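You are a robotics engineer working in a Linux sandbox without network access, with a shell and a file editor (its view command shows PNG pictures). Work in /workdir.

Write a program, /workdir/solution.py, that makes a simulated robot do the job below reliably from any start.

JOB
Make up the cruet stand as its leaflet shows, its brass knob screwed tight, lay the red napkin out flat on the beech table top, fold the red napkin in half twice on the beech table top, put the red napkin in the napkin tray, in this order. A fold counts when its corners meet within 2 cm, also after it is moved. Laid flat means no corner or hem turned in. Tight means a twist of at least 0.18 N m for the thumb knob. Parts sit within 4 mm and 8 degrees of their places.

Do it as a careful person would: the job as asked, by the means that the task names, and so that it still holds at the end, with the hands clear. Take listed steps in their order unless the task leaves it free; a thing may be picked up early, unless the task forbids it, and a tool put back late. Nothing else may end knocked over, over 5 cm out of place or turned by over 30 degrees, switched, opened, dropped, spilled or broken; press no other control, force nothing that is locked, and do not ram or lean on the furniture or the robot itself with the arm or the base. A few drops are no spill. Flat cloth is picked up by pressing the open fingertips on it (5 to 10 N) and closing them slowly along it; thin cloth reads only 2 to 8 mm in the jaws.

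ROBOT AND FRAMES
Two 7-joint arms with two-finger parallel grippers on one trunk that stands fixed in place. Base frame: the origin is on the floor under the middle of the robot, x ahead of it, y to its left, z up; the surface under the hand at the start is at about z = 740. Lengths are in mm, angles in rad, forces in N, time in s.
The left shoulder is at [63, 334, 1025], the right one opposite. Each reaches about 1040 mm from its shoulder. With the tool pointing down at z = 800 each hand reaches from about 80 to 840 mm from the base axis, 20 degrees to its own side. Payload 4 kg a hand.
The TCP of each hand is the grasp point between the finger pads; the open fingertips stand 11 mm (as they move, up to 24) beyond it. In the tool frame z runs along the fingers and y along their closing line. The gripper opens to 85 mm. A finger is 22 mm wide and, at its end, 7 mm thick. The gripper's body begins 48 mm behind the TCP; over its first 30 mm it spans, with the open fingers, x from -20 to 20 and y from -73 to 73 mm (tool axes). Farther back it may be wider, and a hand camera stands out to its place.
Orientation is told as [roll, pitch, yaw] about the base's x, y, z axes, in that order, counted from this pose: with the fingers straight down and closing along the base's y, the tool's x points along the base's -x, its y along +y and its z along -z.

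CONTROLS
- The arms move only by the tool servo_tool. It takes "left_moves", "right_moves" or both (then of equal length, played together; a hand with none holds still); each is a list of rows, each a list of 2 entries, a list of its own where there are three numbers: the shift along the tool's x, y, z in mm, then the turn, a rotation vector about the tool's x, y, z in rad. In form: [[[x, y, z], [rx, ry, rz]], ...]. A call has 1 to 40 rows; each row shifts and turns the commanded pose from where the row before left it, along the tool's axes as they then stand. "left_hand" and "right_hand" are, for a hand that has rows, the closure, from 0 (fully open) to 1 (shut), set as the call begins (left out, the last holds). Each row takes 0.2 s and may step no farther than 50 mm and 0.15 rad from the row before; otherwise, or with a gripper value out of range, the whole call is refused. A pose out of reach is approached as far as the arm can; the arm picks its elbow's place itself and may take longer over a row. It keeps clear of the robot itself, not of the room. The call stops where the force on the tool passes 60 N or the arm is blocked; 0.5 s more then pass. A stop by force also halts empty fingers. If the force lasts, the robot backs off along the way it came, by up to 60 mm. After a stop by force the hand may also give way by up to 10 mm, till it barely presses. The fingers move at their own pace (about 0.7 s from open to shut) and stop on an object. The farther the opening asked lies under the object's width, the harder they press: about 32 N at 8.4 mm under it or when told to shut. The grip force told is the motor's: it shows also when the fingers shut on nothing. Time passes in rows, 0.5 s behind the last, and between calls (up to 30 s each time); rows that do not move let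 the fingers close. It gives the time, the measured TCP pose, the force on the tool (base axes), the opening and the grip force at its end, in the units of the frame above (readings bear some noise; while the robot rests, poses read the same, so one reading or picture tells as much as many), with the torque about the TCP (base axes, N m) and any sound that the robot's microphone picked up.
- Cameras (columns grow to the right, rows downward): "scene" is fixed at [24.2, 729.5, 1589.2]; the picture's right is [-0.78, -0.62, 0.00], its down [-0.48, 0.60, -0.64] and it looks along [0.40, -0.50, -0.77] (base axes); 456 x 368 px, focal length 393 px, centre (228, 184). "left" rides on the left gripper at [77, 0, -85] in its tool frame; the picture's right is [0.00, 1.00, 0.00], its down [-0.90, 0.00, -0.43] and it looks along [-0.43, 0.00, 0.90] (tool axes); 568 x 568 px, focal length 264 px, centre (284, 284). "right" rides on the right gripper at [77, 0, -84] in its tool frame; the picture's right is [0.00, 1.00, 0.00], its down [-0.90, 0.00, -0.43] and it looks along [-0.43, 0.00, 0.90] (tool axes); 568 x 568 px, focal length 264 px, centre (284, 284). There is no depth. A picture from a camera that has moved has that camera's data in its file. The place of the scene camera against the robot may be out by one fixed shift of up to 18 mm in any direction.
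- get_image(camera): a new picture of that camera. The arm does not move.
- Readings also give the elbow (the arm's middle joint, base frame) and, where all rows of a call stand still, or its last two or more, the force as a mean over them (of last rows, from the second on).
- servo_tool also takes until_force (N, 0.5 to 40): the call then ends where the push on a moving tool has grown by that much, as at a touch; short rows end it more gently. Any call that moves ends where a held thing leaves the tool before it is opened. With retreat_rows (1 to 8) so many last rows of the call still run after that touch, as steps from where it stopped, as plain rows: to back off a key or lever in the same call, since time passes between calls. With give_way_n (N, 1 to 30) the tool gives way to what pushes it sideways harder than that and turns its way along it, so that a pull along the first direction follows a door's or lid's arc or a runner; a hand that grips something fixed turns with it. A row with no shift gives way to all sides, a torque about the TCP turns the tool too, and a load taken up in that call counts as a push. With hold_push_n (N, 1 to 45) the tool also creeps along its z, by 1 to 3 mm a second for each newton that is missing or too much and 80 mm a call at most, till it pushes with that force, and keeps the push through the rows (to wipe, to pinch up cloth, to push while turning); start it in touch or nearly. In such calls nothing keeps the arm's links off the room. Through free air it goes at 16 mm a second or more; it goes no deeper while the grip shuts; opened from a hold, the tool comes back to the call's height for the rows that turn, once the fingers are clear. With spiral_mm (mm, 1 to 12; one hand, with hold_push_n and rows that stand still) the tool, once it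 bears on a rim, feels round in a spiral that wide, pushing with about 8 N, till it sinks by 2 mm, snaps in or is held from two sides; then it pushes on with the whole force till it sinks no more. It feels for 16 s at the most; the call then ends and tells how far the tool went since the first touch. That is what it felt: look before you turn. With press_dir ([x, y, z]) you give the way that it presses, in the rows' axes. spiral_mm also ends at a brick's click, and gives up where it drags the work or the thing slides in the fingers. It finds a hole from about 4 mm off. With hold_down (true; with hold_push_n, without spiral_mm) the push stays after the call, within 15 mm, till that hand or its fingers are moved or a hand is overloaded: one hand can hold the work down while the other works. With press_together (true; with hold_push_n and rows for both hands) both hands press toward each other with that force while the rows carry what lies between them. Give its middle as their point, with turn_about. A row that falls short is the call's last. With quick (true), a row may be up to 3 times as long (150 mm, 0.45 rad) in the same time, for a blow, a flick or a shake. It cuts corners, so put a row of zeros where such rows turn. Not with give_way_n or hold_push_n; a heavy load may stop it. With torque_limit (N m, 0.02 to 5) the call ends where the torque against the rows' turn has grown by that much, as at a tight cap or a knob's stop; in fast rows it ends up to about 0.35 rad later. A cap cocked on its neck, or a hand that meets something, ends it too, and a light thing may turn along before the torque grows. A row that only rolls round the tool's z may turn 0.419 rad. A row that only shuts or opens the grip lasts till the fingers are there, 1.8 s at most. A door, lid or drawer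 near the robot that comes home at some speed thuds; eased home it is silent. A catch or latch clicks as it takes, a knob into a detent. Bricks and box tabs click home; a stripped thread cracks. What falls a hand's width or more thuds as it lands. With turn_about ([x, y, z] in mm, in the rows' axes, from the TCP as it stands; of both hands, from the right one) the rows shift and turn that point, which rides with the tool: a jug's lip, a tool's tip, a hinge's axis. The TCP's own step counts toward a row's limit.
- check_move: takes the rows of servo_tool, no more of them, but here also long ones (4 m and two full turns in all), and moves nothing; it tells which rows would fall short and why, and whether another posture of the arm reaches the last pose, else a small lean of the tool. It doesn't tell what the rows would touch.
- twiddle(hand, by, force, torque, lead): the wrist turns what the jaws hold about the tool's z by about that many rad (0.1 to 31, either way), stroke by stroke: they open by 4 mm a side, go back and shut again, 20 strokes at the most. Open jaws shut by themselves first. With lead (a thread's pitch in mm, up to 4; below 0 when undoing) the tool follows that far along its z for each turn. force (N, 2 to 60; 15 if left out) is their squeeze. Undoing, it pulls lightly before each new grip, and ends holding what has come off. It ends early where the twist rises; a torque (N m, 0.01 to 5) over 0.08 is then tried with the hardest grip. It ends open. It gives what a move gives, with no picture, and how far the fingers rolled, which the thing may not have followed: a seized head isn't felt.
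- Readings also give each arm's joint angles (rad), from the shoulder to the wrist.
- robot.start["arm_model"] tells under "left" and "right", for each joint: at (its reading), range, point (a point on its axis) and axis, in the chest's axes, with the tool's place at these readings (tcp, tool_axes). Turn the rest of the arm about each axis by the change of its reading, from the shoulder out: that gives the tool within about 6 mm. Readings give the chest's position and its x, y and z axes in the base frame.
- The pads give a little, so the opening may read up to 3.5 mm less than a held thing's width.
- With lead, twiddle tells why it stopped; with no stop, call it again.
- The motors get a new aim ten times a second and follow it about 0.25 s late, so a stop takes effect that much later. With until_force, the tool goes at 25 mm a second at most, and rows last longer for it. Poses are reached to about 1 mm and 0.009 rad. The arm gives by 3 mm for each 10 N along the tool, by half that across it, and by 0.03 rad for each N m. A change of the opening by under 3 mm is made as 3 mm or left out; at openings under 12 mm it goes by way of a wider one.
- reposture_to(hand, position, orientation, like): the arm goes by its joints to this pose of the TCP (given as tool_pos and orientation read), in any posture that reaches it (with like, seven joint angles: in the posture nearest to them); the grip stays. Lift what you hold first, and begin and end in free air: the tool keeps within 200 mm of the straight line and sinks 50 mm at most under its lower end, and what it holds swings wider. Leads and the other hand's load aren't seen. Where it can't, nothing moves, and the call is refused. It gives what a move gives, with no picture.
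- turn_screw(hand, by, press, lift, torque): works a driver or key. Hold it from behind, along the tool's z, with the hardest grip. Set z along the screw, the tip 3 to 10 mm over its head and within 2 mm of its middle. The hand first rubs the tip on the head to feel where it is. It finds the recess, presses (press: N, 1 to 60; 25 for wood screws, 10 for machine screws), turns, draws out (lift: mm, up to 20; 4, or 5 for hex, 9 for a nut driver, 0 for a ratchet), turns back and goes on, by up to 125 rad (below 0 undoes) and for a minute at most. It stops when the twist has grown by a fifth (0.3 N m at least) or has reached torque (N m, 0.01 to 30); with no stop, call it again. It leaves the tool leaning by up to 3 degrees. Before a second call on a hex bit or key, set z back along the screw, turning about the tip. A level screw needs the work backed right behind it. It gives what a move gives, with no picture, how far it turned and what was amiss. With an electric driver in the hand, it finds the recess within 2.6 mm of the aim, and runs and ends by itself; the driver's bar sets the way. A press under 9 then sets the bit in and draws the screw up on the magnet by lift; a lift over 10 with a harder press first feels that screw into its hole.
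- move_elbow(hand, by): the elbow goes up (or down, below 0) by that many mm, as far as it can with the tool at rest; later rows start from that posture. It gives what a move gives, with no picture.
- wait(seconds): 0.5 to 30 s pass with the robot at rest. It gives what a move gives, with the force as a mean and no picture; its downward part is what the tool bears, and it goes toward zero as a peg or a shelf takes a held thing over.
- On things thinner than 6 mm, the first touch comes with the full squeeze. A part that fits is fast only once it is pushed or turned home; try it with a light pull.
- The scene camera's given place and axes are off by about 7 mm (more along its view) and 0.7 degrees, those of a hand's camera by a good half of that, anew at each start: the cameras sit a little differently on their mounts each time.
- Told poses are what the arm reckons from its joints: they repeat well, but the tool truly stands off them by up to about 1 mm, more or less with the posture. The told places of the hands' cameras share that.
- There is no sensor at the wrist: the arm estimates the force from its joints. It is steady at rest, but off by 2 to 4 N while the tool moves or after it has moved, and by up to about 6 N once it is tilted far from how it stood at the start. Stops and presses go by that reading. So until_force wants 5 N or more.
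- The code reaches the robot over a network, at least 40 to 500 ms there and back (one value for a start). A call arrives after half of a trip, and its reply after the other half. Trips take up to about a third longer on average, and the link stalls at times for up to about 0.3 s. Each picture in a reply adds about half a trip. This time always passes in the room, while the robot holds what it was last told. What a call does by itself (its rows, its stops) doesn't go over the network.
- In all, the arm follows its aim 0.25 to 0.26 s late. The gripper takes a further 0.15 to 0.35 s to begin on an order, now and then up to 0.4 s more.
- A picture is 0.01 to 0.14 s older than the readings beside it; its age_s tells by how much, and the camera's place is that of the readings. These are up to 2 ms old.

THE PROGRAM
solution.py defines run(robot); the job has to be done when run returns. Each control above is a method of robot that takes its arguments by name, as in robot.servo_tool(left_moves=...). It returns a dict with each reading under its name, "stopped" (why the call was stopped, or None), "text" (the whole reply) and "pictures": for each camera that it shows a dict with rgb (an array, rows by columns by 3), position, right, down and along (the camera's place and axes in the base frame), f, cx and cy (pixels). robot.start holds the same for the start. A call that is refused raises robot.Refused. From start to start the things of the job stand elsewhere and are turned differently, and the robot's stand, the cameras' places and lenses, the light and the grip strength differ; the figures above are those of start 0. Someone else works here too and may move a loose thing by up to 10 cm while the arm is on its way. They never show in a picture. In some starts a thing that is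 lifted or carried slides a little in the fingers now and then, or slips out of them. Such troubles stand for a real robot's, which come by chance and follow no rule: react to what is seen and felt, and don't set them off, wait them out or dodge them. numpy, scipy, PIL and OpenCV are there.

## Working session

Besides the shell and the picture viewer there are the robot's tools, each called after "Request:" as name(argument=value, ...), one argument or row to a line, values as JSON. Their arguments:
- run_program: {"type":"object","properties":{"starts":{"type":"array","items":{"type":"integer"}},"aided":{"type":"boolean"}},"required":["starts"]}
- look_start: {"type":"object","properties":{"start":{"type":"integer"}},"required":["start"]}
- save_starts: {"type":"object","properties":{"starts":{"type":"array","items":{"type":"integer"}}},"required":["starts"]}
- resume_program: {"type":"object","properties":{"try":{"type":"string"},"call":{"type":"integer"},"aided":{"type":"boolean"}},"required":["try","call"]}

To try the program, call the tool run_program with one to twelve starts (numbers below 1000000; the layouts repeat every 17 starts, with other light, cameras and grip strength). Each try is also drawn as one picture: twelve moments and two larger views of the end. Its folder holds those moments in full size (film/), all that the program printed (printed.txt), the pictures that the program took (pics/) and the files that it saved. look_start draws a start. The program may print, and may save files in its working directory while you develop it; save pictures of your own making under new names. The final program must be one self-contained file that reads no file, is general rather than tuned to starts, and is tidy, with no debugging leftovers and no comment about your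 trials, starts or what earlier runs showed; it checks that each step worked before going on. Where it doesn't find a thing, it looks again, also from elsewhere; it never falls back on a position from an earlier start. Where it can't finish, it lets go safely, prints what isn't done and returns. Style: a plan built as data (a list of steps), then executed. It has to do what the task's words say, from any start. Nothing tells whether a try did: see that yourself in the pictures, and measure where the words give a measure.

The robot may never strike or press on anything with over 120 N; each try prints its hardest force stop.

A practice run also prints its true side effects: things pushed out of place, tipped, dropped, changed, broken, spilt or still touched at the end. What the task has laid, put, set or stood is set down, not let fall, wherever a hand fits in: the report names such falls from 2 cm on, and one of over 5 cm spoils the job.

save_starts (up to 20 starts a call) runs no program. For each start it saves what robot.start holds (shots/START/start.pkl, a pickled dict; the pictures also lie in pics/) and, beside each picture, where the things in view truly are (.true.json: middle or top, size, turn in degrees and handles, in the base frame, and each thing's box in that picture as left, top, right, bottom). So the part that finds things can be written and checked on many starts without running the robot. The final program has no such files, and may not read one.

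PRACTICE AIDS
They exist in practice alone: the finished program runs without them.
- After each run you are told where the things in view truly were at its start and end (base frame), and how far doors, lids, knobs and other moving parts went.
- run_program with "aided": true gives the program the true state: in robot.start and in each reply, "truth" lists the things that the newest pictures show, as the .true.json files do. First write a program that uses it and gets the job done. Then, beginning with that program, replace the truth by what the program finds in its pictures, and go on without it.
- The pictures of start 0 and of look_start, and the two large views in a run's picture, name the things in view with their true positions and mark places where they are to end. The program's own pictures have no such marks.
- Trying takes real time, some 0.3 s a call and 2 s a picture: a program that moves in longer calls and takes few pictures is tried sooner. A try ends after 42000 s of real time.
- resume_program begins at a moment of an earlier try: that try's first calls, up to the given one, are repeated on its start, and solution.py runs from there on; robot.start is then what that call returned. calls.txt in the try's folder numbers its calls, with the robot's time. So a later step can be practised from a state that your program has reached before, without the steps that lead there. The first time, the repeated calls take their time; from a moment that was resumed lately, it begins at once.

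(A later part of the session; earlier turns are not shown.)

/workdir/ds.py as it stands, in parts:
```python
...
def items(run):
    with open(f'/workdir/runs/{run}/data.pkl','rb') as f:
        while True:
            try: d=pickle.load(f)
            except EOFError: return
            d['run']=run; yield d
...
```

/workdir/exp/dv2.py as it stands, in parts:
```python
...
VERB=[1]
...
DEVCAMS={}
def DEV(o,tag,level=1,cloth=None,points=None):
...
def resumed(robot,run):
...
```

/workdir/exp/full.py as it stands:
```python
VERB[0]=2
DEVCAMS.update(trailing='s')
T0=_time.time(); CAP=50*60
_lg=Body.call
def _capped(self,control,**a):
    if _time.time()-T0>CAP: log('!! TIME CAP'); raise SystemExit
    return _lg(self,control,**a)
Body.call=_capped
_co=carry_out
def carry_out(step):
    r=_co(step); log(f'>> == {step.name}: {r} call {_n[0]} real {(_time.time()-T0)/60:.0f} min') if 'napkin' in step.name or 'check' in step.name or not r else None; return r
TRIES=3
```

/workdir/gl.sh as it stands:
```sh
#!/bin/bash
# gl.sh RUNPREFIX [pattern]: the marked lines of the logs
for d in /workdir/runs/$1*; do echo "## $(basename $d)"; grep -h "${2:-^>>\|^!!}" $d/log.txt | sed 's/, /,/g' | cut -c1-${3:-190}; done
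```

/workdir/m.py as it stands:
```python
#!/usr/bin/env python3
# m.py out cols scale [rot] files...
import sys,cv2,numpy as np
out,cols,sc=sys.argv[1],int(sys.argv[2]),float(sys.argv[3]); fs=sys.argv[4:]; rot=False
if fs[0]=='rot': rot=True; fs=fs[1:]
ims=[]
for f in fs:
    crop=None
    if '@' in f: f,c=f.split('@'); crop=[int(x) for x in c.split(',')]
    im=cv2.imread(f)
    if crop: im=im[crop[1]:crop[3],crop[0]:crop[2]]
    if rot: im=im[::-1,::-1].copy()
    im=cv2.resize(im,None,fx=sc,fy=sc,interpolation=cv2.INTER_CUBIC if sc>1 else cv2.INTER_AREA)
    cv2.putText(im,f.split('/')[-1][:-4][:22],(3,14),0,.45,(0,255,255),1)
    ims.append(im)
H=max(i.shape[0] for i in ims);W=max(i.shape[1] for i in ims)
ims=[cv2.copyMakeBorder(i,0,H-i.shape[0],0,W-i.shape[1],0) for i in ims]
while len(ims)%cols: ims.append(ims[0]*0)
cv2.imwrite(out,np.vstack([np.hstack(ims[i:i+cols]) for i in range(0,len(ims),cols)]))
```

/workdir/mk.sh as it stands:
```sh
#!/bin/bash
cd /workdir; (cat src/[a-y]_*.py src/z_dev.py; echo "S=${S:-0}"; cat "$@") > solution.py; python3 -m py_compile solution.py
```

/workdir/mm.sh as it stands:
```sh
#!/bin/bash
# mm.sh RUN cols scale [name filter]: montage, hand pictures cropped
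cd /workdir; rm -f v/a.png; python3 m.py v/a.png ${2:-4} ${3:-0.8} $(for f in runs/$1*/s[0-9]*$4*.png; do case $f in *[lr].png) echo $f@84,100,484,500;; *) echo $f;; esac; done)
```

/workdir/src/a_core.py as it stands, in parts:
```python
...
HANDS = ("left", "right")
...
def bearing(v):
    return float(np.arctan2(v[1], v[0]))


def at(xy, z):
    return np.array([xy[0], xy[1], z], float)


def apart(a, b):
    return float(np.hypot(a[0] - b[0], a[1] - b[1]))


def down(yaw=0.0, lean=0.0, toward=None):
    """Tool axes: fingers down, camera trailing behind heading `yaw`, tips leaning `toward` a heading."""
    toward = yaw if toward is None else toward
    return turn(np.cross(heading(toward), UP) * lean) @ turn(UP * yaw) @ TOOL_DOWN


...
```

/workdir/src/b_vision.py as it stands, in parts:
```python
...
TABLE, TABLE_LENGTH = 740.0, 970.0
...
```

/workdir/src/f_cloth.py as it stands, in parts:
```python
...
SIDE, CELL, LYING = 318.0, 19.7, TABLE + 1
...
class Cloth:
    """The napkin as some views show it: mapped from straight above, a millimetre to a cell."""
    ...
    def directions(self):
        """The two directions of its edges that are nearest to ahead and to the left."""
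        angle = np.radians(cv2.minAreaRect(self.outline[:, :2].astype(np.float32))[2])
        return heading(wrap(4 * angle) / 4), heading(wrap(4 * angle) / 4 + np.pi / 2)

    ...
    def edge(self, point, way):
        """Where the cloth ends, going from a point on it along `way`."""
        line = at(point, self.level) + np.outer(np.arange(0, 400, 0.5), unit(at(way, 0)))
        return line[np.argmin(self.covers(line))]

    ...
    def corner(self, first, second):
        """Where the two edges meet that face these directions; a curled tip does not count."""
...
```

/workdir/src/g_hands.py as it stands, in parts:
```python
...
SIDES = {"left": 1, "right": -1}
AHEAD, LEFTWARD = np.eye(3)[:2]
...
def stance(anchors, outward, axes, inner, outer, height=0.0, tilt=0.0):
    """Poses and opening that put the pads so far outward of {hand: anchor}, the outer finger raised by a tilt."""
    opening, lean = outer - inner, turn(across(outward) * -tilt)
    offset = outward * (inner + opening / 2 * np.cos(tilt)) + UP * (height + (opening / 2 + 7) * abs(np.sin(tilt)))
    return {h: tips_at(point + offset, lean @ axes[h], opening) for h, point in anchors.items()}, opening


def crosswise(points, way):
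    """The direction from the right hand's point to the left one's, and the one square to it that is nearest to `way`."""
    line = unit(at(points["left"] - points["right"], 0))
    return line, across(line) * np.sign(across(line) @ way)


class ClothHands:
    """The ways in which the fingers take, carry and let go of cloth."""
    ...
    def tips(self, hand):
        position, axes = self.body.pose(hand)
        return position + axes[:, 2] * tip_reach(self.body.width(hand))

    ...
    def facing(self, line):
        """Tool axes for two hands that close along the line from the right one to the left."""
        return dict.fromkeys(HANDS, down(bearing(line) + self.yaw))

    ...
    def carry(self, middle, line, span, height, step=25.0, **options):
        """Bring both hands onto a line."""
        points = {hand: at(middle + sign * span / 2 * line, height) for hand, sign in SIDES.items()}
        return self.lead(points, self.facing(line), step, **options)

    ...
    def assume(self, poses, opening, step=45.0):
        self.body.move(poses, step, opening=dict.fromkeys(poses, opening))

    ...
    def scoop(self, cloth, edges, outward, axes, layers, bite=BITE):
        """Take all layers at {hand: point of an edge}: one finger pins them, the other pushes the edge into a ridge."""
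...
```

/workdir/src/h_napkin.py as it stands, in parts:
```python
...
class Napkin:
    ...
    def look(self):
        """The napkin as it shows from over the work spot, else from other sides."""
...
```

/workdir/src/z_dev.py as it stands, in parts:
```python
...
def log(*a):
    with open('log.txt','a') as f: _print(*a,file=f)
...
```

View /workdir/v/a.png

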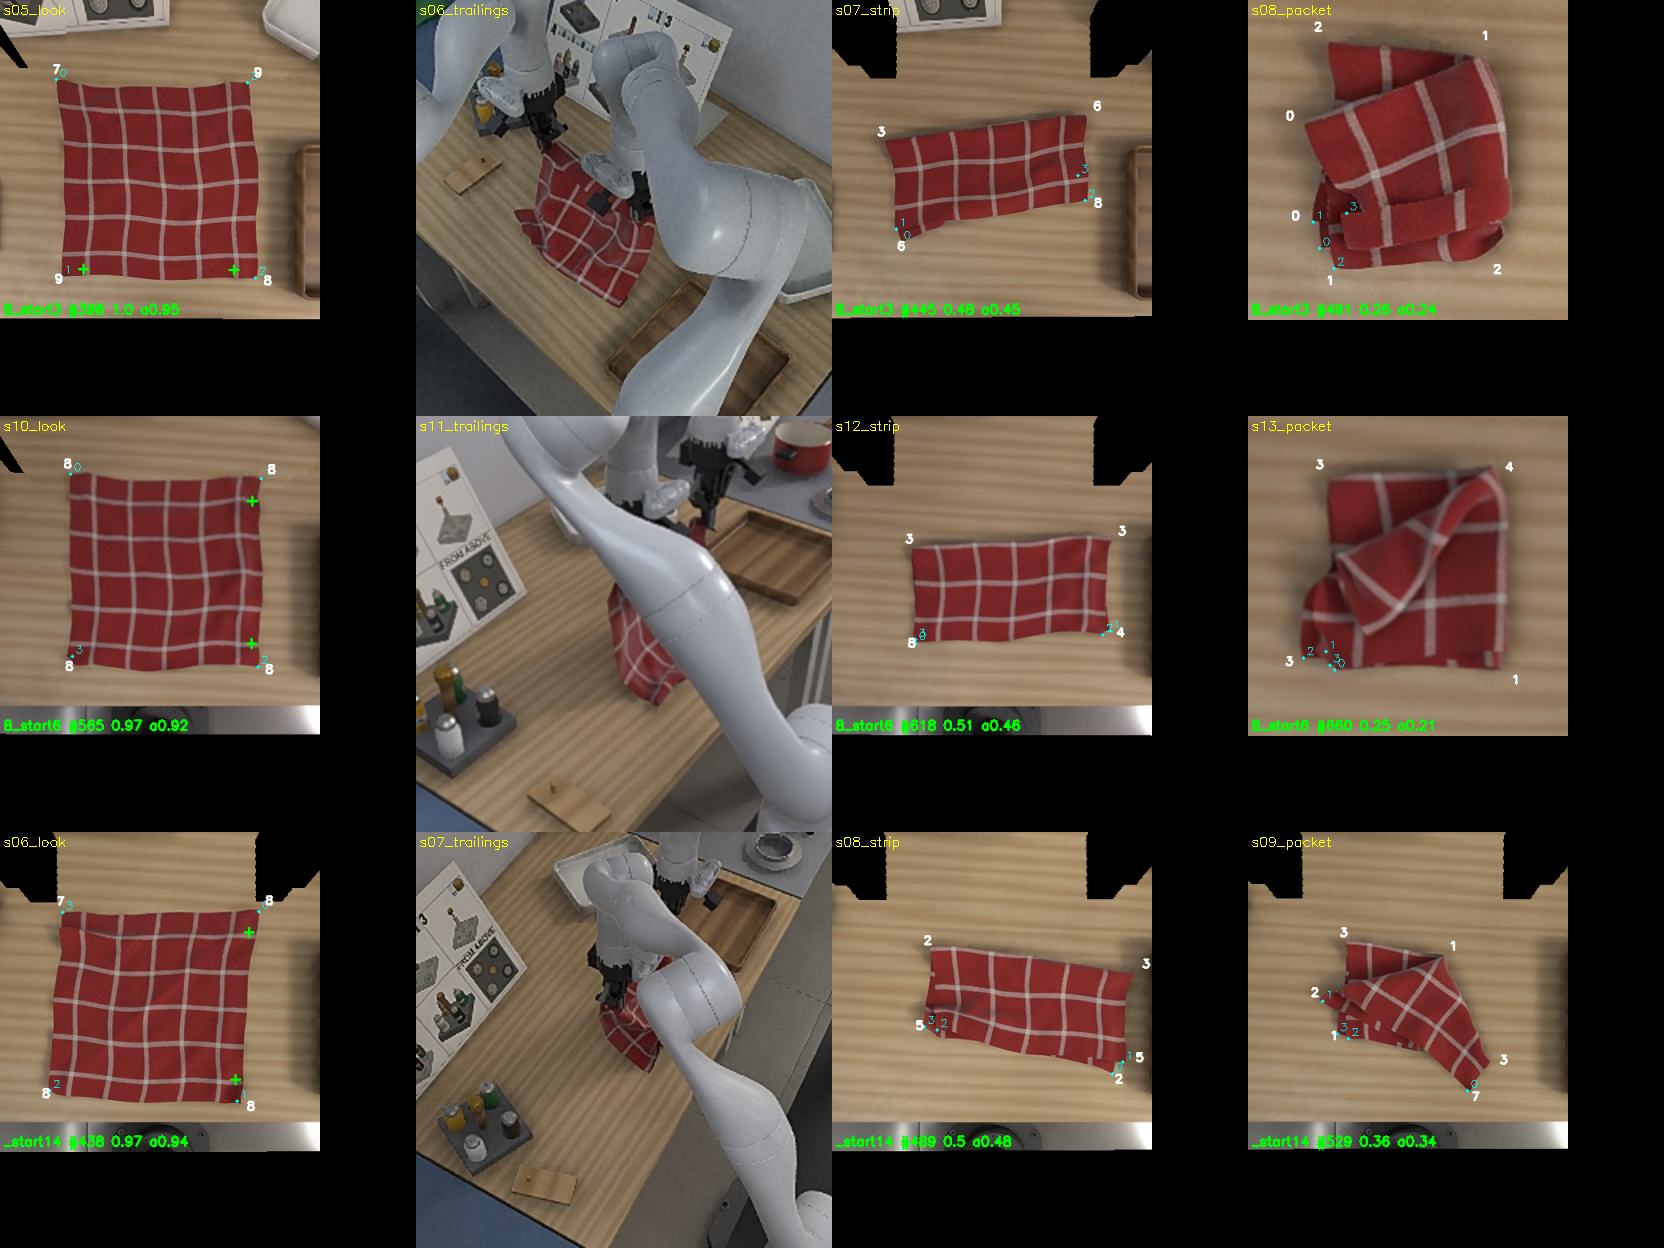

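```bash
cd /workdir
cat > exp/k3.py <<'E'
DEVCAMS.update(down='lr',swept='lr')
VERB[0]=2
def across_axes(line): return {'left':down(bearing(line)),'right':down(bearing(line)+np.pi)}
def brush(self,ahead,level,tab,low=4):
    held,axes={h:at(self.tips(h),level) for h in self.holding},{h:self.body.aim[h][1] for h in self.holding}; self.holding=()
    for inner,height,step in ((-6,4,4),(4,4,4),(14,9,4),(tab-12,7,5),(tab+4,low,5),(tab+4,60,20)):
        self.assume(*stance(held,ahead,axes,inner,inner+40,height),step); DEV(self,'swept' if inner>tab and height<20 else f'u{inner:.0f}_{height}')
ClothHands.brush=brush
def fold1(self,cloth,inset=38,tab=40,shift=7):
    hands,body=self.hands,self.body; ahead,left=cloth.directions()
    corners={k:cloth.corner(-ahead,s*left) for k,s in SIDES.items()}
    line,outward=crosswise(corners,-ahead); hands.facing=across_axes
    edges={h:cloth.edge(corners[h]-s*inset*line-25*outward,outward) for h,s in SIDES.items()}
    hands.scoop(cloth,edges,outward,hands.facing(line),1); DEV(self,'scooped')
    held=[hands.tips(h) for h in HANDS]; start,span=np.mean(held,0),apart(*held)
    spine=at([max(self.place.table.front+30,340),cloth.middle[1]],LYING)
    hands.carry(start,line,span,TABLE+30)
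    hands.carry(spine-15*AHEAD,LEFTWARD,span,TABLE+135,15); DEV(self,'pulled')
    goals={h:spine+159*AHEAD+s*159*LEFTWARD for h,s in SIDES.items()}
    for stops in (((110,95),(70,66)),((54,34),(tab,10))):
        goals={h:Cloth([self.place.look(h)],goals[h],140).corner(AHEAD,s*LEFTWARD) for h,s in SIDES.items()}
        log('>> goals',*(g.round().tolist() for g in goals.values()))
        line,ahead=crosswise(goals,AHEAD)
        for back,height in stops:
            hands.carry(sum(goals.values())/2-back*ahead+shift*line,line,span,TABLE+2+height,15)
        DEV(self,'down' if back==tab else f'b{back}')
    hands.brush(ahead,TABLE+4,tab)
def run(robot):
    nk,b=resumed(robot,'094')
    fold1(nk,nk.look())
    cl=nk.look(); DEV(nk,'strip',1,cl)
E
S=4 ./mk.sh exp/dv2.py exp/k3.py
```

```text
(no output)
```

Request:
resume_program(
  try="096_start4",
  call=429,
  aided=true,
)

```text
start 4: the program ran to its end; ended at 953 s after 51 calls; force stops 0; side effects: none; picture: runs/109_start4/film.png
truly, at the start (base frame, mm): cruet stand middle [565.0, 253.0, 803.0], turned -69.0 degrees; handle post middle [419.0, 491.0, 796.0], turned -93.0 degrees; salt shaker middle [400.0, 207.0, 778.0], turned 45.0 degrees; pepper shaker middle [279.0, 488.0, 778.0], turned 118.0 degrees; sesame oil cruet middle [468.0, 397.0, 784.0], turned -160.0 degrees; rice vinegar cruet middle [373.0, 306.0, 784.0], turned 91.0 degrees; thumb knob middle [346.0, 537.0, 756.0], turned 165.0 degrees; red napkin middle [661.0, -243.0, 770.0], its own corners [[610.0, -124.0, 759.0], [573.0, -307.0, 756.0], [730.0, -357.0, 757.0], [742.0, -178.0, 757.0]], 32% lying open; beech table top top [598.0, 50.0, 740.0], turned -90.0 degrees; napkin tray top [408.0, -270.0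, 745.0], turned -90.0 degrees; linen basket middle [659.0, -244.0, 758.0], turned -95.0 degrees; peg board middle [389.0, 492.0, 755.0], turned -93.0 degrees; napkin tray middle [408.0, -270.0, 754.0], turned -90.0 degrees; leaflet middle [800.0, 292.0, 873.0], turned -86.0 degrees
truly, at the end (base frame, mm): cruet stand middle [563.0, 441.0, 803.0], turned -69.0 degrees; handle post middle [562.0, 441.0, 810.0], turned -75.0 degrees; salt shaker middle [512.0, 462.0, 790.0], turned 30.0 degrees; pepper shaker middle [540.0, 390.0, 790.0], turned -159.0 degrees; sesame oil cruet middle [584.0, 491.0, 796.0], turned 87.0 degrees; rice vinegar cruet middle [614.0, 418.0, 796.0], turned -120.0 degrees; thumb knob middle [563.0, 441.0, 865.0], turned 165.0 degrees; red napkin middle [454.0, 29.0, 744.0], its own corners [[564.0, 151.0, 741.0], [468.0, -147.0, 751.0], [519.0, -111.0, 744.0], [528.0, 187.0, 741.0]], 51% lying open; beech table top top [598.0, 50.0, 740.0], turned -90.0 degrees; napkin tray top [408.0, -270.0, 745.0], turned -90.0 degrees; peg board middle [389.0, 492.0, 755.0], turned -92.0 degrees; leaflet middle [800.0, 292.0, 873.0], turned -86.0 degrees
```

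```bash
cd /workdir; ./gl.sh 109 '' 150; ./mm.sh 109 5 0.7
```

```text
## 109_start4
>>   same 0.74 0.03
>>   scooped  #19 [[354,233,751],[356,-79,741],[628,-85,743],[619,221,741]] tips [([359,198,747],2.0),([366,-45,746],9.6)]
>>   pulled   #22 [[325,227,879],[321,-86,867],[515,-107,743],[528,194,741]] tips [([324,191,875],2.0),([325,-51,875],9.6)]
>> goals [535.0,202.0,741.0] [518.0,-103.0,741.0]
>>   b70      #27 [[465,217,811],[444,-95,800],[515,-108,743],[528,194,741]] tips [([463,182,807],2.0),([451,-61,807],9.6)]
>> goals [526.0,202.0,741.0] [455.0,-194.0,741.0]
>>   down     #33 [[484,172,756],[409,-129,747],[517,-112,743],[527,188,741]] tips [([474,138,752],2.0),([431,-101,751],9.9)]
>>   u-6_4    #35 [[493,171,759],[415,-133,744],[517,-112,743],[528,187,741]] tips [([487,135,748],40.0),([445,-104,747],40.0)]
>>   u4_4     #37 [[497,170,758],[419,-133,746],[518,-111,744],[528,187,741]] tips [([497,133,748],40.0),([455,-105,747],40.0)]
>>   u14_9    #39 [[499,169,762],[426,-135,755],[518,-111,743],[528,187,741]] tips [([507,132,753],40.0),([465,-108,752],40.0)]
>>   u28_7    #41 [[522,161,749],[446,-138,760],[518,-111,744],[528,187,741]] tips [([521,130,751],40.0),([479,-110,751],40.0)]
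>>   swept    #44 03 [565,149,741] [-37,38,0] 21 [519,-111,744] [-64,-30,18] tips [([537,126,748],40.0),([494,-113,747],40.0)]
>>   u44_60   #46 03 [564,151,741] [-36,36,0] 21 [519,-111,744] [-51,-36,7] tips [([537,127,804],40.0),([494,-113,804],40.0)]
>> strip call 51 t 952.7 open 0.51 area 0.478 03 [564,151,741] [-36,36,0] 21 [519,-111,744] [-51,-36,7]
```

View /workdir/v/a.png

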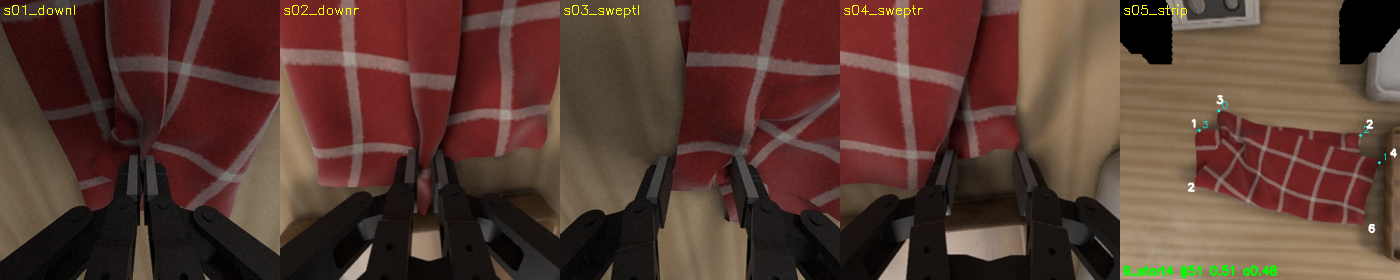

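```bash
cd /workdir; wc -l src/*.py exp/dv2.py exp/k3.py exp/full.py; cat mk.sh; cat src/a_core.py
```

```text
   262 src/a_core.py
   220 src/b_vision.py
   378 src/c_things.py
    61 src/d_place.py
   494 src/e_cruet.py
    65 src/f_boxes.py
   116 src/f_cloth.py
   173 src/g_hands.py
   258 src/h_napkin.py
    55 src/y_plan.py
    38 src/z_dev.py
    77 exp/dv2.py
    31 exp/k3.py
    12 exp/full.py
  2240 total
#!/bin/bash
cd /workdir; (cat src/[a-y]_*.py src/z_dev.py; echo "S=${S:-0}"; cat "$@") > solution.py; python3 -m py_compile solution.py
"""Cruet stand and napkin: assemble the stand, then spread, fold and stow the napkin."""
import collections
import functools
import itertools

import cv2
import numpy as np
from scipy import ndimage, optimize
from scipy.spatial.transform import Rotation

HANDS = ("left", "right")
UP = np.array([0.0, 0.0, 1.0])
TOOL_DOWN = np.diag([-1.0, 1.0, -1.0])
STILL = [[0.0, 0.0, 0.0], [0.0, 0.0, 0.0]]
FULL_OPENING = 85.0


class Failed(Exception):
    """A step did not work out; the plan may try it again."""


class OutOfReach(Failed):
    """An arm fell short of a pose."""


# ---------------------------------------------------------------- geometry

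def unit(v):
    v = np.asarray(v, float)
    return v / max(np.linalg.norm(v), 1e-9)


def turn(rotvec):
    return Rotation.from_rotvec(rotvec).as_matrix()


def rotvec_of(matrix):
    return Rotation.from_matrix(matrix).as_rotvec()


def wrap(angle):
    return (angle + np.pi) % (2 * np.pi) - np.pi


def heading(angle):
    return np.array([np.cos(angle), np.sin(angle), 0.0])


def bearing(v):
    return float(np.arctan2(v[1], v[0]))


def at(xy, z):
    return np.array([xy[0], xy[1], z], float)


def apart(a, b):
    return float(np.hypot(a[0] - b[0], a[1] - b[1]))


def down(yaw=0.0, lean=0.0, toward=None):
    """Tool axes: fingers down, camera trailing behind heading `yaw`, tips leaning `toward` a heading."""
    toward = yaw if toward is None else toward
    return turn(np.cross(heading(toward), UP) * lean) @ turn(UP * yaw) @ TOOL_DOWN


def tip_reach(opening):
    """How far the fingertips stand beyond the TCP at this opening."""
    return float(np.interp(opening, [0, 20, 36, 50, 65, 85], [24.0, 23.8, 22.5, 20.5, 17.5, 11.0]))


# ---------------------------------------------------------------- arm model

class Arm:
    """Kinematics of one arm, to foresee what it reaches and how its wrist winds up."""

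    def __init__(self, model, chest):
        self.zero = np.array(model["at"])
        self.limit = np.array(model["range"])
        self.points = np.array(model["point"]) + chest
        self.axes = np.array([unit(a) for a in model["axis"]])
        self.tcp = np.array(model["tcp"]) + chest
        self.tool = Rotation.from_matrix(np.array(model["tool_axes"]).T).as_matrix()
        self.shoulder = self.points[1]

    def forward(self, q):
        spins = turn(self.axes * (q - self.zero)[:, None])
        rot, shift, points, axes = np.eye(3), np.zeros(3), [], []
        for spin, point, axis in zip(spins, self.points, self.axes):
            points.append(rot @ point + shift)
            axes.append(rot @ axis)
            shift = shift + rot @ (point - spin @ point)
            rot = rot @ spin
        return rot @ self.tcp + shift, rot @ self.tool, np.array(points), np.array(axes)

    def follow(self, q, poses):
        """Joint angles after tracking these poses with an endless last joint, and the worst miss in mm."""
        q, worst = np.array(q, float), 0.0
        low, high = self.limit[:6, 0] + 0.05, self.limit[:6, 1] - 0.05
        low[3] = 0.25
        for position, axes in poses:
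            for _ in range(8):
                p, r, points, joints = self.forward(q)
                error = np.r_[(position - p) / 300, rotvec_of(axes @ r.T)]
                if np.linalg.norm(error) < 0.004:
                    break
                jac = np.vstack([np.cross(joints, p - points).T / 300, joints.T])
                ease = np.r_[np.clip(np.minimum(q[:6] - low, high - q[:6]) / 0.3, 0.15, 1), 1]
                step = ease * (jac.T @ np.linalg.solve(jac * ease @ jac.T + 2e-3 * np.eye(6), error))
                q += step / max(1.0, np.abs(step).max() / 0.4)
                q[:6] = np.clip(q[:6], low, high)
            worst = max(worst, 300 * np.linalg.norm(error))
        return q, worst

    def stretch(self, position, axes):
        """Share of the arm's length that it takes to put the wrist behind this pose."""
        hand = np.linalg.norm(self.tcp - self.points[5])
        length = np.linalg.norm(self.points[3] - self.points[1]) + np.linalg.norm(self.points[5] - self.points[3])
        return np.linalg.norm(position - hand * axes[:, 2] - self.shoulder) / length


# ---------------------------------------------------------------- motion

def glide(start, end, count, spin=0):
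    """Poses on the straight way from one pose to another, with `spin` more full turns of the wrist."""
    swing = rotvec_of(start[1].T @ end[1])
    return [(start[0] + (end[0] - start[0]) * t, start[1] @ turn(swing * t) @ turn(UP * 2 * np.pi * spin * t))
            for t in np.arange(1, count + 1) / count]


def rows_along(start, path):
    """The servo rows that lead from a pose through these others."""
    return [[(r.T @ (position - p)).tolist(), rotvec_of(r.T @ axes).tolist()]
            for (p, r), (position, axes) in zip([start, *path], path)]


def rows_needed(start, end, step, spin=0, swing=0.14):
    twist = rotvec_of(start[1].T @ end[1])
    angle = np.hypot(np.linalg.norm(twist[:2]), twist[2] + 2 * np.pi * spin)
    if spin:
        angle += np.linalg.norm(twist[:2])
    return int(max(1, np.ceil(np.linalg.norm(end[0] - start[0]) / step), np.ceil(angle / swing)))


class Body:
    """The robot's two hands: readings, the poses last commanded, and moves in the base frame."""

    def __init__(self, robot):
        self.robot = robot
        self.now = dict(robot.start)
        chest = np.array(self.now["chest position"], float)
        self.arms = {h: Arm(robot.start["arm_model"][h], chest) for h in HANDS}
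        self.aim = {h: self.pose(h) for h in HANDS}
        self.first_joints = {h: self.joints(h) for h in HANDS}
        self.heeds_losses = True

    def pose(self, hand):
        axes = Rotation.from_euler("xyz", self.now[hand + "_orientation"]).as_matrix() @ TOOL_DOWN
        return np.array(self.now[hand + "_tool_pos"], float), axes

    def width(self, hand):
        return self.now[hand + "_grip_width"]

    def force(self, hand):
        return np.array(self.now[hand + "_wrist_force"], float)

    def joints(self, hand):
        return np.array(self.now[hand + "_joint angles"], float)

    def call(self, control, **arguments):
        try:
            reply = getattr(self.robot, control)(**arguments)
        except self.robot.Refused as refusal:
            raise Failed(f"{control} was refused: {refusal}") from refusal
        self.now.update(reply)
        return reply

    def play(self, paths, opening=None, **options):
        """Lead the hands through these poses, one a row. Tells whether an awaited touch ended the move."""
        for hand, width in (opening or {}).items():
            options[hand + "_hand"] = float(np.clip(1 - width / FULL_OPENING, 0, 1))
        total = len(next(iter(paths.values())))
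        for first in range(0, total, 40):
            moves = {}
            for hand, path in paths.items():
                moves[hand + "_moves"] = rows_along(self.aim[hand], path[first:first + 40])
                self.aim[hand] = path[first:first + 40][-1]
            reply = self.call("servo_tool", **moves, **options)
            stopped = reply["stopped"]
            for hand in paths:
                (p, r), (aim_p, aim_r) = self.pose(hand), self.aim[hand]
                miss = max(np.linalg.norm(p - aim_p), 100 * np.linalg.norm(rotvec_of(r.T @ aim_r)))
                if stopped or miss > 2.5:
                    self.aim[hand] = (p, r)
                if miss > 10 and not stopped and any(hand in key and "out of reach" in key for key in reply):
                    raise OutOfReach(f"the {hand} hand cannot reach {np.round(aim_p)}")
            if stopped and ("spiral_mm" in options or "until_force" in options and "changed by" in stopped):
                return True
            if stopped and (self.heeds_losses or "left the tool" not in stopped):
                raise Failed(stopped)
        return False

    def reaches(self, hand, poses):
        """Ask the robot whether the hand gets through these poses from where it is."""
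        reply = self.robot.check_move(**{hand + "_moves": rows_along(self.aim[hand], poses)})
        return "fall short" not in reply["text"]

    def untangle(self, hand):
        """Bring an arm whose wrist is at its end back into its first posture, fingers down."""
        position = self.pose(hand)[0]
        self.call("reposture_to", hand=hand, position=at(position, max(position[2] + 60, 1000)).tolist(),
                  orientation=[0, 0, 0], like=self.first_joints[hand].tolist())
        self.aim[hand] = self.pose(hand)

    def foresee(self, hand, poses):
        """Joint angles and worst miss if the hand went through these poses by the short way."""
        way, last = [], self.aim[hand]
        for pose in poses:
            way += glide(last, pose, rows_needed(last, pose, 80, swing=0.35))
            last = pose
        return self.arms[hand].follow(self.joints(hand), way)

    def move(self, goals, step=45.0, swing=0.14, unwind=False, then=(), **options):
        """Move hands straight to {hand: (position, axes)}; with `unwind` the wrist may go the long way round."""
        goals = {h: (np.array(p, float), self.aim[h][1] if r is None else r) for h, (p, r) in goals.items()}
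        spins = dict.fromkeys(goals, 0)
        if unwind:
            for hand, goal in goals.items():
                joints = np.array([self.foresee(hand, [goal, *then][:n + 1])[0] for n in range(len(then) + 1)])
                winding = joints[:, 6] + 0.85 * joints[:, 4]
                middle = (winding.max() + winding.min()) / 2
                if np.abs(joints[:, 6]).max() > 2.6 and abs(middle) > np.pi + 0.2:
                    arm = self.arms[hand]
                    spins[hand] = -int(np.sign(middle) * np.sign(arm.axes[6] @ arm.tool[:, 2]))
        count = max(rows_needed(self.aim[h], g, step, spins[h], swing) for h, g in goals.items())
        return self.play({h: glide(self.aim[h], g, count, spins[h]) for h, g in goals.items()}, **options)

    def go(self, hand, position, axes=None, opening=None, **options):
        opening = None if opening is None else {hand: opening}
        return self.move({hand: (position, axes)}, opening=opening, **options)

    def shift(self, hand, by, **options):
        return self.go(hand, self.aim[hand][0] + np.array(by, float), **options)

    def jaws(self, hand, opening, rows=1, **options):
        return self.play({hand: [self.aim[hand]] * rows}, {hand: opening}, **options)

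    def leaning(self, hand, position, axes, most=0.97):
        """These axes, with the fingers leaned away from the shoulder as far as it takes to reach a position."""
        arm = self.arms[hand]
        hinge = np.cross(heading(bearing(position - arm.shoulder)), UP)
        leaned = [turn(hinge * lean) @ axes for lean in np.arange(0, 0.9, 0.04)]
        return next((r for r in leaned if arm.stretch(position, r) < most), leaned[-1])

    def settle(self, hand, position, axes, within=0.6):
        """Trim the commanded pose till the measured one is where it should be."""
        for _ in range(4):
            p, r = self.pose(hand)
            if np.linalg.norm(position - p) < within and np.linalg.norm(rotvec_of(r.T @ axes)) < 0.008:
                break
            aim_p, aim_r = self.aim[hand]
            self.go(hand, aim_p + 0.8 * (position - p), turn(0.8 * rotvec_of(axes @ r.T)) @ aim_r)
```

```bash
cd /workdir; cat src/f_cloth.py src/g_hands.py
```

```text
# ---------------------------------------------------------------- seeing the napkin

SIDE, CELL, LYING = 318.0, 19.7, TABLE + 1
Peak = collections.namedtuple("Peak", "point inward likeness")


def across(way):
    """The level direction to the left of another."""
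    return np.cross(UP, unit(at(way, 0)))


def disc(radius):
    return cv2.getStructuringElement(cv2.MORPH_ELLIPSE, (2 * radius + 1,) * 2)


class Cloth:
    """The napkin as some views show it: mapped from straight above, a millimetre to a cell."""

    def __init__(self, views, middle, half=330, level=LYING):
        self.views, self.level = views, level
        self.origin = at(middle, level) - [half, half, 0]
        self.plane = self.origin + mesh(np.arange(2 * half), np.arange(2 * half), 0)
        red = (mean_tint(views, "red", self.plane) > 0).astype(np.uint8)
        labels, count = ndimage.label(cv2.morphologyEx(red, cv2.MORPH_CLOSE, disc(9)))
        sizes = np.bincount(labels.ravel(), minlength=2)[1:]
        if sizes.max() < 2500:
            raise Failed("the napkin was not found")
        self.mask = ndimage.binary_fill_holes(labels == sizes.argmax() + 1)
        self.area, self.middle = float(self.mask.sum()), self.plane[self.mask].mean(0)
        border = max(cv2.findContours(self.mask.astype(np.uint8), cv2.RETR_EXTERNAL, cv2.CHAIN_APPROX_NONE)[0], key=len)
        self.outline = self.plane[border[:, 0, 1], border[:, 0, 0]]

    def covers(self, points):
        return pick(self.mask.astype(np.float32), (points - self.origin)[..., 1::-1]) > 0.5

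    def is_whole(self):
        """Whether the views reach beyond the outline all round."""
        beyond = self.outline + 12 * np.array([unit(way) for way in self.outline - self.middle])
        return np.mean(sum(view.sees(beyond) for view in self.views) < 0.5) < 0.02

    def shows_in(self, view, near):
        """Whether a later view has the cloth in the same place, around a point."""
        points = at(near, self.level) + mesh(*[np.arange(-90, 91, 3)] * 2, 0).reshape(-1, 3)
        points = points[view.sees(points) > 0.9]
        red, expected = view.tint_at("red", points) > 0, self.covers(points)
        DEV(self, f"same {(red & expected).sum() / max(expected.sum(), 1):.2f} {(red & ~expected).sum() / max(red.sum(), 1):.2f}", 1)
        return (red & expected).sum() > 0.4 * expected.sum() and (red & expected).sum() > 0.5 * red.sum()

    def directions(self):
        """The two directions of its edges that are nearest to ahead and to the left."""
        angle = np.radians(cv2.minAreaRect(self.outline[:, :2].astype(np.float32))[2])
        return heading(wrap(4 * angle) / 4), heading(wrap(4 * angle) / 4 + np.pi / 2)

    def is_flat(self):
        corners = [peak for peak in self.peaks() if peak.likeness > 0.55]
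        return len(corners) == 4 and self.area > 0.915 * SIDE ** 2

    def paleness(self, points):
        """From 0 on the red ground to 1 on a stripe."""
        seen = sum(view.sees(points) for view in self.views)
        redness = sum(pick(view.colours()[..., 1], view.project(points)) * view.sees(points) for view in self.views)
        return np.clip((0.65 - redness / np.maximum(seen, 1e-3)) / 0.5, 0, 1) * (seen > 0.9) * self.covers(points)

    def on_stripe(self, point, way, reach=24):
        """The nearest point on a stripe that runs about along `way` near a point."""
        offsets = np.arange(-reach, reach + 0.1, 0.5)
        patch = at(point, self.level) + offsets[:, None, None] * across(way) + np.arange(-9, 10)[:, None] * unit(at(way, 0))
        profile = ndimage.gaussian_filter1d(np.median(self.paleness(patch), 1), 5)
        if np.ptp(profile) < 0.2:
            raise Failed("the napkin's middle stripe cannot be made out")
        return at(point, self.level) + offsets[profile.argmax()] * across(way)

    def edge(self, point, way):
        """Where the cloth ends, going from a point on it along `way`."""
        line = at(point, self.level) + np.outer(np.arange(0, 400, 0.5), unit(at(way, 0)))
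        return line[np.argmin(self.covers(line))]

    def tip(self, way):
        """The point of the outline that lies farthest along a direction."""
        return self.outline[np.argmax(self.outline @ way)]

    def corner(self, first, second):
        """Where the two edges meet that face these directions; a curled tip does not count."""
        tip, normals, levels = self.tip(first + second), [], []
        for facing, other in ((first, second), (second, first)):
            lines = tip - np.arange(14, 62, 2)[:, None, None] * other - np.arange(-25, 25, 0.5)[:, None] * facing
            covered = self.covers(lines)
            rim = lines[np.arange(len(lines)), covered.argmax(1)]
            rim = rim[covered.any(1) & ~covered[:, 0] & (sum(view.sees(rim + 4 * facing) for view in self.views) > 0.9)]
            if len(rim) < 10:
                return tip
            slope, level = np.polyfit(rim @ other, rim @ facing, 1)
            normals.append((facing - slope * other)[:2])
            levels.append(level)
        return at(np.linalg.solve(normals, levels), self.level)

    def peaks(self):
        """The jutting points of the outline, each with its likeness to a flat corner of the napkin."""
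        line = ndimage.gaussian_filter1d(self.outline, 2, axis=0, mode="wrap")
        before, after = np.roll(line, 30, 0) - line, np.roll(line, -30, 0) - line
        sharpness = (before * after).sum(1) / np.linalg.norm(before, axis=1) / np.linalg.norm(after, axis=1)
        sharpness[~self.covers(line + (before + after) / 3)] = -1
        peaks = []
        for index in np.flatnonzero((sharpness == ndimage.maximum_filter1d(sharpness, 50, mode="wrap")) & (sharpness > -0.8)):
            ways = [unit(line[(index + 56 * sign) % len(line)] - line[(index + 12 * sign) % len(line)]) for sign in (1, -1)]
            steps = np.arange(6, 74, 2.0)
            patch = line[index] + steps[:, None, None] * ways[0] + steps[:, None] * ways[1]
            pale, likeness = self.paleness(patch), 0.0
            for first, second in itertools.product(np.arange(30, 46, 2), repeat=2):
                stripes = np.add.outer(np.abs(steps - first) < 3, np.abs(steps - second) < 3)
                likeness = max(likeness, np.corrcoef(stripes.ravel(), pale.ravel() + 1e-6 * stripes.ravel())[0, 1])
            likeness *= self.covers(patch).mean() ** 2 * np.clip(2.5 - 3 * abs(ways[0] @ ways[1]), 0, 1)
            peaks.append(Peak(line[index], unit(before[index] + after[index]), likeness))
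        return peaks


# ---------------------------------------------------------------- handling cloth

SIDES = {"left": 1, "right": -1}
AHEAD, LEFTWARD = np.eye(3)[:2]
BITE, TAB, LIFT = 44.0, 29.0, 4.0


def tips_at(point, axes, opening=0.0):
    """The pose that puts the fingertips at a point."""
    return np.asarray(point, float) - axes[:, 2] * tip_reach(opening), axes


def stance(anchors, outward, axes, inner, outer, height=0.0, tilt=0.0):
    """Poses and opening that put the pads so far outward of {hand: anchor}, the outer finger raised by a tilt."""
    opening, lean = outer - inner, turn(across(outward) * -tilt)
    offset = outward * (inner + opening / 2 * np.cos(tilt)) + UP * (height + (opening / 2 + 7) * abs(np.sin(tilt)))
    return {h: tips_at(point + offset, lean @ axes[h], opening) for h, point in anchors.items()}, opening


def crosswise(points, way):
    """The direction from the right hand's point to the left one's, and the one square to it that is nearest to `way`."""
    line = unit(at(points["left"] - points["right"], 0))
    return line, across(line) * np.sign(across(line) @ way)


class ClothHands:
    """The ways in which the fingers take, carry and let go of cloth."""

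    def __init__(self, place):
        self.place, self.body = place, place.body
        self.holding, self.yaw = (), np.pi / 2

    def tips(self, hand):
        position, axes = self.body.pose(hand)
        return position + axes[:, 2] * tip_reach(self.body.width(hand))

    def reaching(self, hand, point, axes, opening=0.0):
        """The pose with the fingertips at a point, leaned as far as it takes to reach there."""
        axes = self.body.leaning(hand, tips_at(point, axes, opening)[0], axes, 0.985)
        return tips_at(point, axes, opening)

    def level_axes(self, hand, point, closing):
        """Tool axes that close along a level direction, leaned about it as far as it takes to reach a point."""
        arm = self.body.arms[hand]
        outward = across(closing) * np.sign(across(closing) @ (point - arm.shoulder))
        leaned = [down(bearing(outward), lean) for lean in np.arange(0, 0.8, 0.04)]
        return next((axes for axes in leaned if arm.stretch(*tips_at(point + 50 * UP, axes)) < 0.98), leaned[-1])

    def facing(self, line):
        """Tool axes for two hands that close along the line from the right one to the left."""
        return dict.fromkeys(HANDS, down(bearing(line) + self.yaw))

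    def check_hold(self):
        for hand in self.holding:
            if self.body.width(hand) < 0.8:
                raise Failed(f"the napkin is not in the {hand} hand")

    def lead(self, points, axes, step=20.0, **options):
        """Move the shut fingertips of one hand or both straight to {hand: point}, keeping hold of the cloth."""
        poses = {h: self.reaching(h, p, axes[h]) for h, p in points.items()}
        for _ in range(2):
            touched = self.body.move(poses, step, **options)
            self.check_hold()
            if touched or not self.body.now["stopped"]:
                break
        return touched

    def carry(self, middle, line, span, height, step=25.0, **options):
        """Bring both hands onto a line."""
        points = {hand: at(middle + sign * span / 2 * line, height) for hand, sign in SIDES.items()}
        return self.lead(points, self.facing(line), step, **options)

    def tauten(self, middle, height):
        """Draw the hands apart till the cloth between them is straight, and tell their distance."""
        span = 0.0
        for _ in range(3):
            self.carry(middle, LEFTWARD, 390, height, 10, until_force=5)
            before, span = span, apart(*map(self.tips, HANDS))
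            if span - before < 15:
                break
        DEV(self, f"taut{span:.0f}", 2)
        return span - 8

    def hover(self, poses, opening, cloth=None):
        """Bring the hands, from their own sides, to poses just above the cloth, if that still lies as it was seen."""
        body, middle = self.body, np.mean([p for p, _ in poses.values()], 0)
        for hand, (position, axes) in sorted(poses.items(), reverse=True):
            self.place.travel(hand, at(position + 50 * unit(position - middle), CLEAR), axes, opening=opening)
        body.move({h: self.reaching(h, at(p, TABLE + 70), r) for h, (p, r) in poses.items()}, opening=dict.fromkeys(poses, opening))
        if cloth and not cloth.shows_in(self.place.look(max(poses)), poses[max(poses)][0]):
            raise Failed("the napkin is no longer where it was")
        body.move(poses, step=30)
        for hand, pose in poses.items():
            body.settle(hand, *pose, 1.0)

    def assume(self, poses, opening, step=45.0):
        self.body.move(poses, step, opening=dict.fromkeys(poses, opening))

    def bear(self, stances, force):
        """Press down on the cloth in the first stance, and keep pressing while the fingers go through the others."""
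        body = self.body
        for (last, _), (poses, opening) in zip([stances[0], *stances], stances):
            rows = 7 if poses is last else 3
            body.play({h: [(at(p, body.aim[h][0][2] + min(p[2] - last[h][0][2], 0)), r)] * rows for h, (p, r) in poses.items()},
                      dict.fromkeys(poses, opening), hold_push_n=force)
            body.aim.update({hand: body.pose(hand) for hand in poses})
            DEV(self, f"w{opening:.0f}", 3)

    def squeeze(self, hands):
        """Fingers that met thin cloth may rest on it lightly: ease them and shut again till they press."""
        body, self.holding = self.body, tuple(hands)
        for _ in range(3):
            light = [hand for hand in hands if body.now[hand + "_grip_force"] < 16]
            for opening in (5, 0) if light else ():
                body.play({hand: [body.aim[hand]] for hand in light}, dict.fromkeys(light, opening))
        self.check_hold()

    def pinch(self, cloth, points, closing, axes, opening=48):
        """Gather the cloth at {hand: point} between the fingertips."""
        poses, _ = stance({h: p + 8 * UP for h, p in points.items()}, closing, axes, -opening / 2, opening / 2)
        self.hover(poses, opening, cloth)
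        self.bear([(poses, opening), (poses, 0)], 6.5)
        self.squeeze(poses)

    def unpinch(self, line):
        """Press the pinched corners on the table and open the fingers outward, which draws their ridges flat."""
        poses, self.holding = dict(self.body.aim), ()
        DEV(self, "laid", 2)
        self.bear([({h: (p + SIDES[h] * opening / 2 * line, r) for h, (p, r) in poses.items()}, opening)
                   for opening in (0, 18, 36, 52)], 6)
        DEV(self, "unpinched", 2)
        self.rise(poses)

    def rise(self, hands, by=70):
        self.body.move({h: self.reaching(h, self.tips(h) + by * UP, self.body.aim[h][1], self.body.width(h)) for h in hands})

    def scoop(self, cloth, edges, outward, axes, layers, bite=BITE):
        """Take all layers at {hand: point of an edge}: one finger pins them, the other pushes the edge into a ridge."""
        body, edges = self.body, {h: at(p, TABLE + 7 + 2 * layers) for h, p in edges.items()}
        stances = [stance(edges, outward, axes, -bite, w - bite, tilt=-0.75 * max(layers, 2) / (w + 7))
                   for w in np.linspace(bite + 5, 22, round((bite - 10) / 8.5))]
        self.hover(*stances[0], cloth)
        self.bear(stances, 7)
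        poses, opening = stance({h: at(p, self.tips(h)[2] + LIFT) for h, p in edges.items()}, outward, axes, -bite, 22 - bite)
        for _ in range(2):
            body.move({h: (body.aim[h][0] + p - body.pose(h)[0], r) for h, (p, r) in poses.items()})
        DEV(self, "lifted", 3)
        for opening in (13, 0):
            body.move({h: (body.aim[h][0] - 4.5 * outward, None) for h in poses}, 1.5, opening=dict.fromkeys(poses, opening))
        self.squeeze(poses)

    def slip_out(self, hand, ahead, level):
        """Open the upper finger of a leaning hand, draw the lower one from under the cloth, and brush the edge down."""
        held, axes, self.holding = self.tips(hand), self.body.aim[hand][1], ()
        upper = axes[:, 1] * np.sign(axes[2, 1])
        for opening, by in ((16, 0), (32, 0), (50, 0), (50, 20)):
            self.assume({hand: tips_at(held + upper * opening / 2 + by * ahead, axes, opening)}, opening, 5 if by else 45)
        DEV(self, "opened", 2)
        upright = {hand: down(bearing(axes[:, 1]) - np.pi / 2)}
        for inner, height in ((-16, 10), (0, 7), (20, 5), (40, 4), (46, 70)):
            self.assume(*stance({hand: at(held, level)}, ahead, upright, inner, inner + 50, height), 5 if height < 20 else 20)

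    def part(self):
        """Raise both hands off the cloth and draw each to its own side."""
        body = self.body
        here = {hand: body.aim[hand][0] for hand in HANDS}
        if apart(*here.values()) < 330:
            away = unit(at(here["left"] - here["right"], 0))
            for rise, spread in ((CLEAR + 20, 20 * away), (CLEAR + 60, 40 * away + [0, 110, 0])):
                goals = {h: at(here[h] + s * spread, max(here[h][2], rise)) for h, s in SIDES.items()}
                body.move({h: (p, body.leaning(h, p, body.aim[h][1], 0.985)) for h, p in goals.items()})
```

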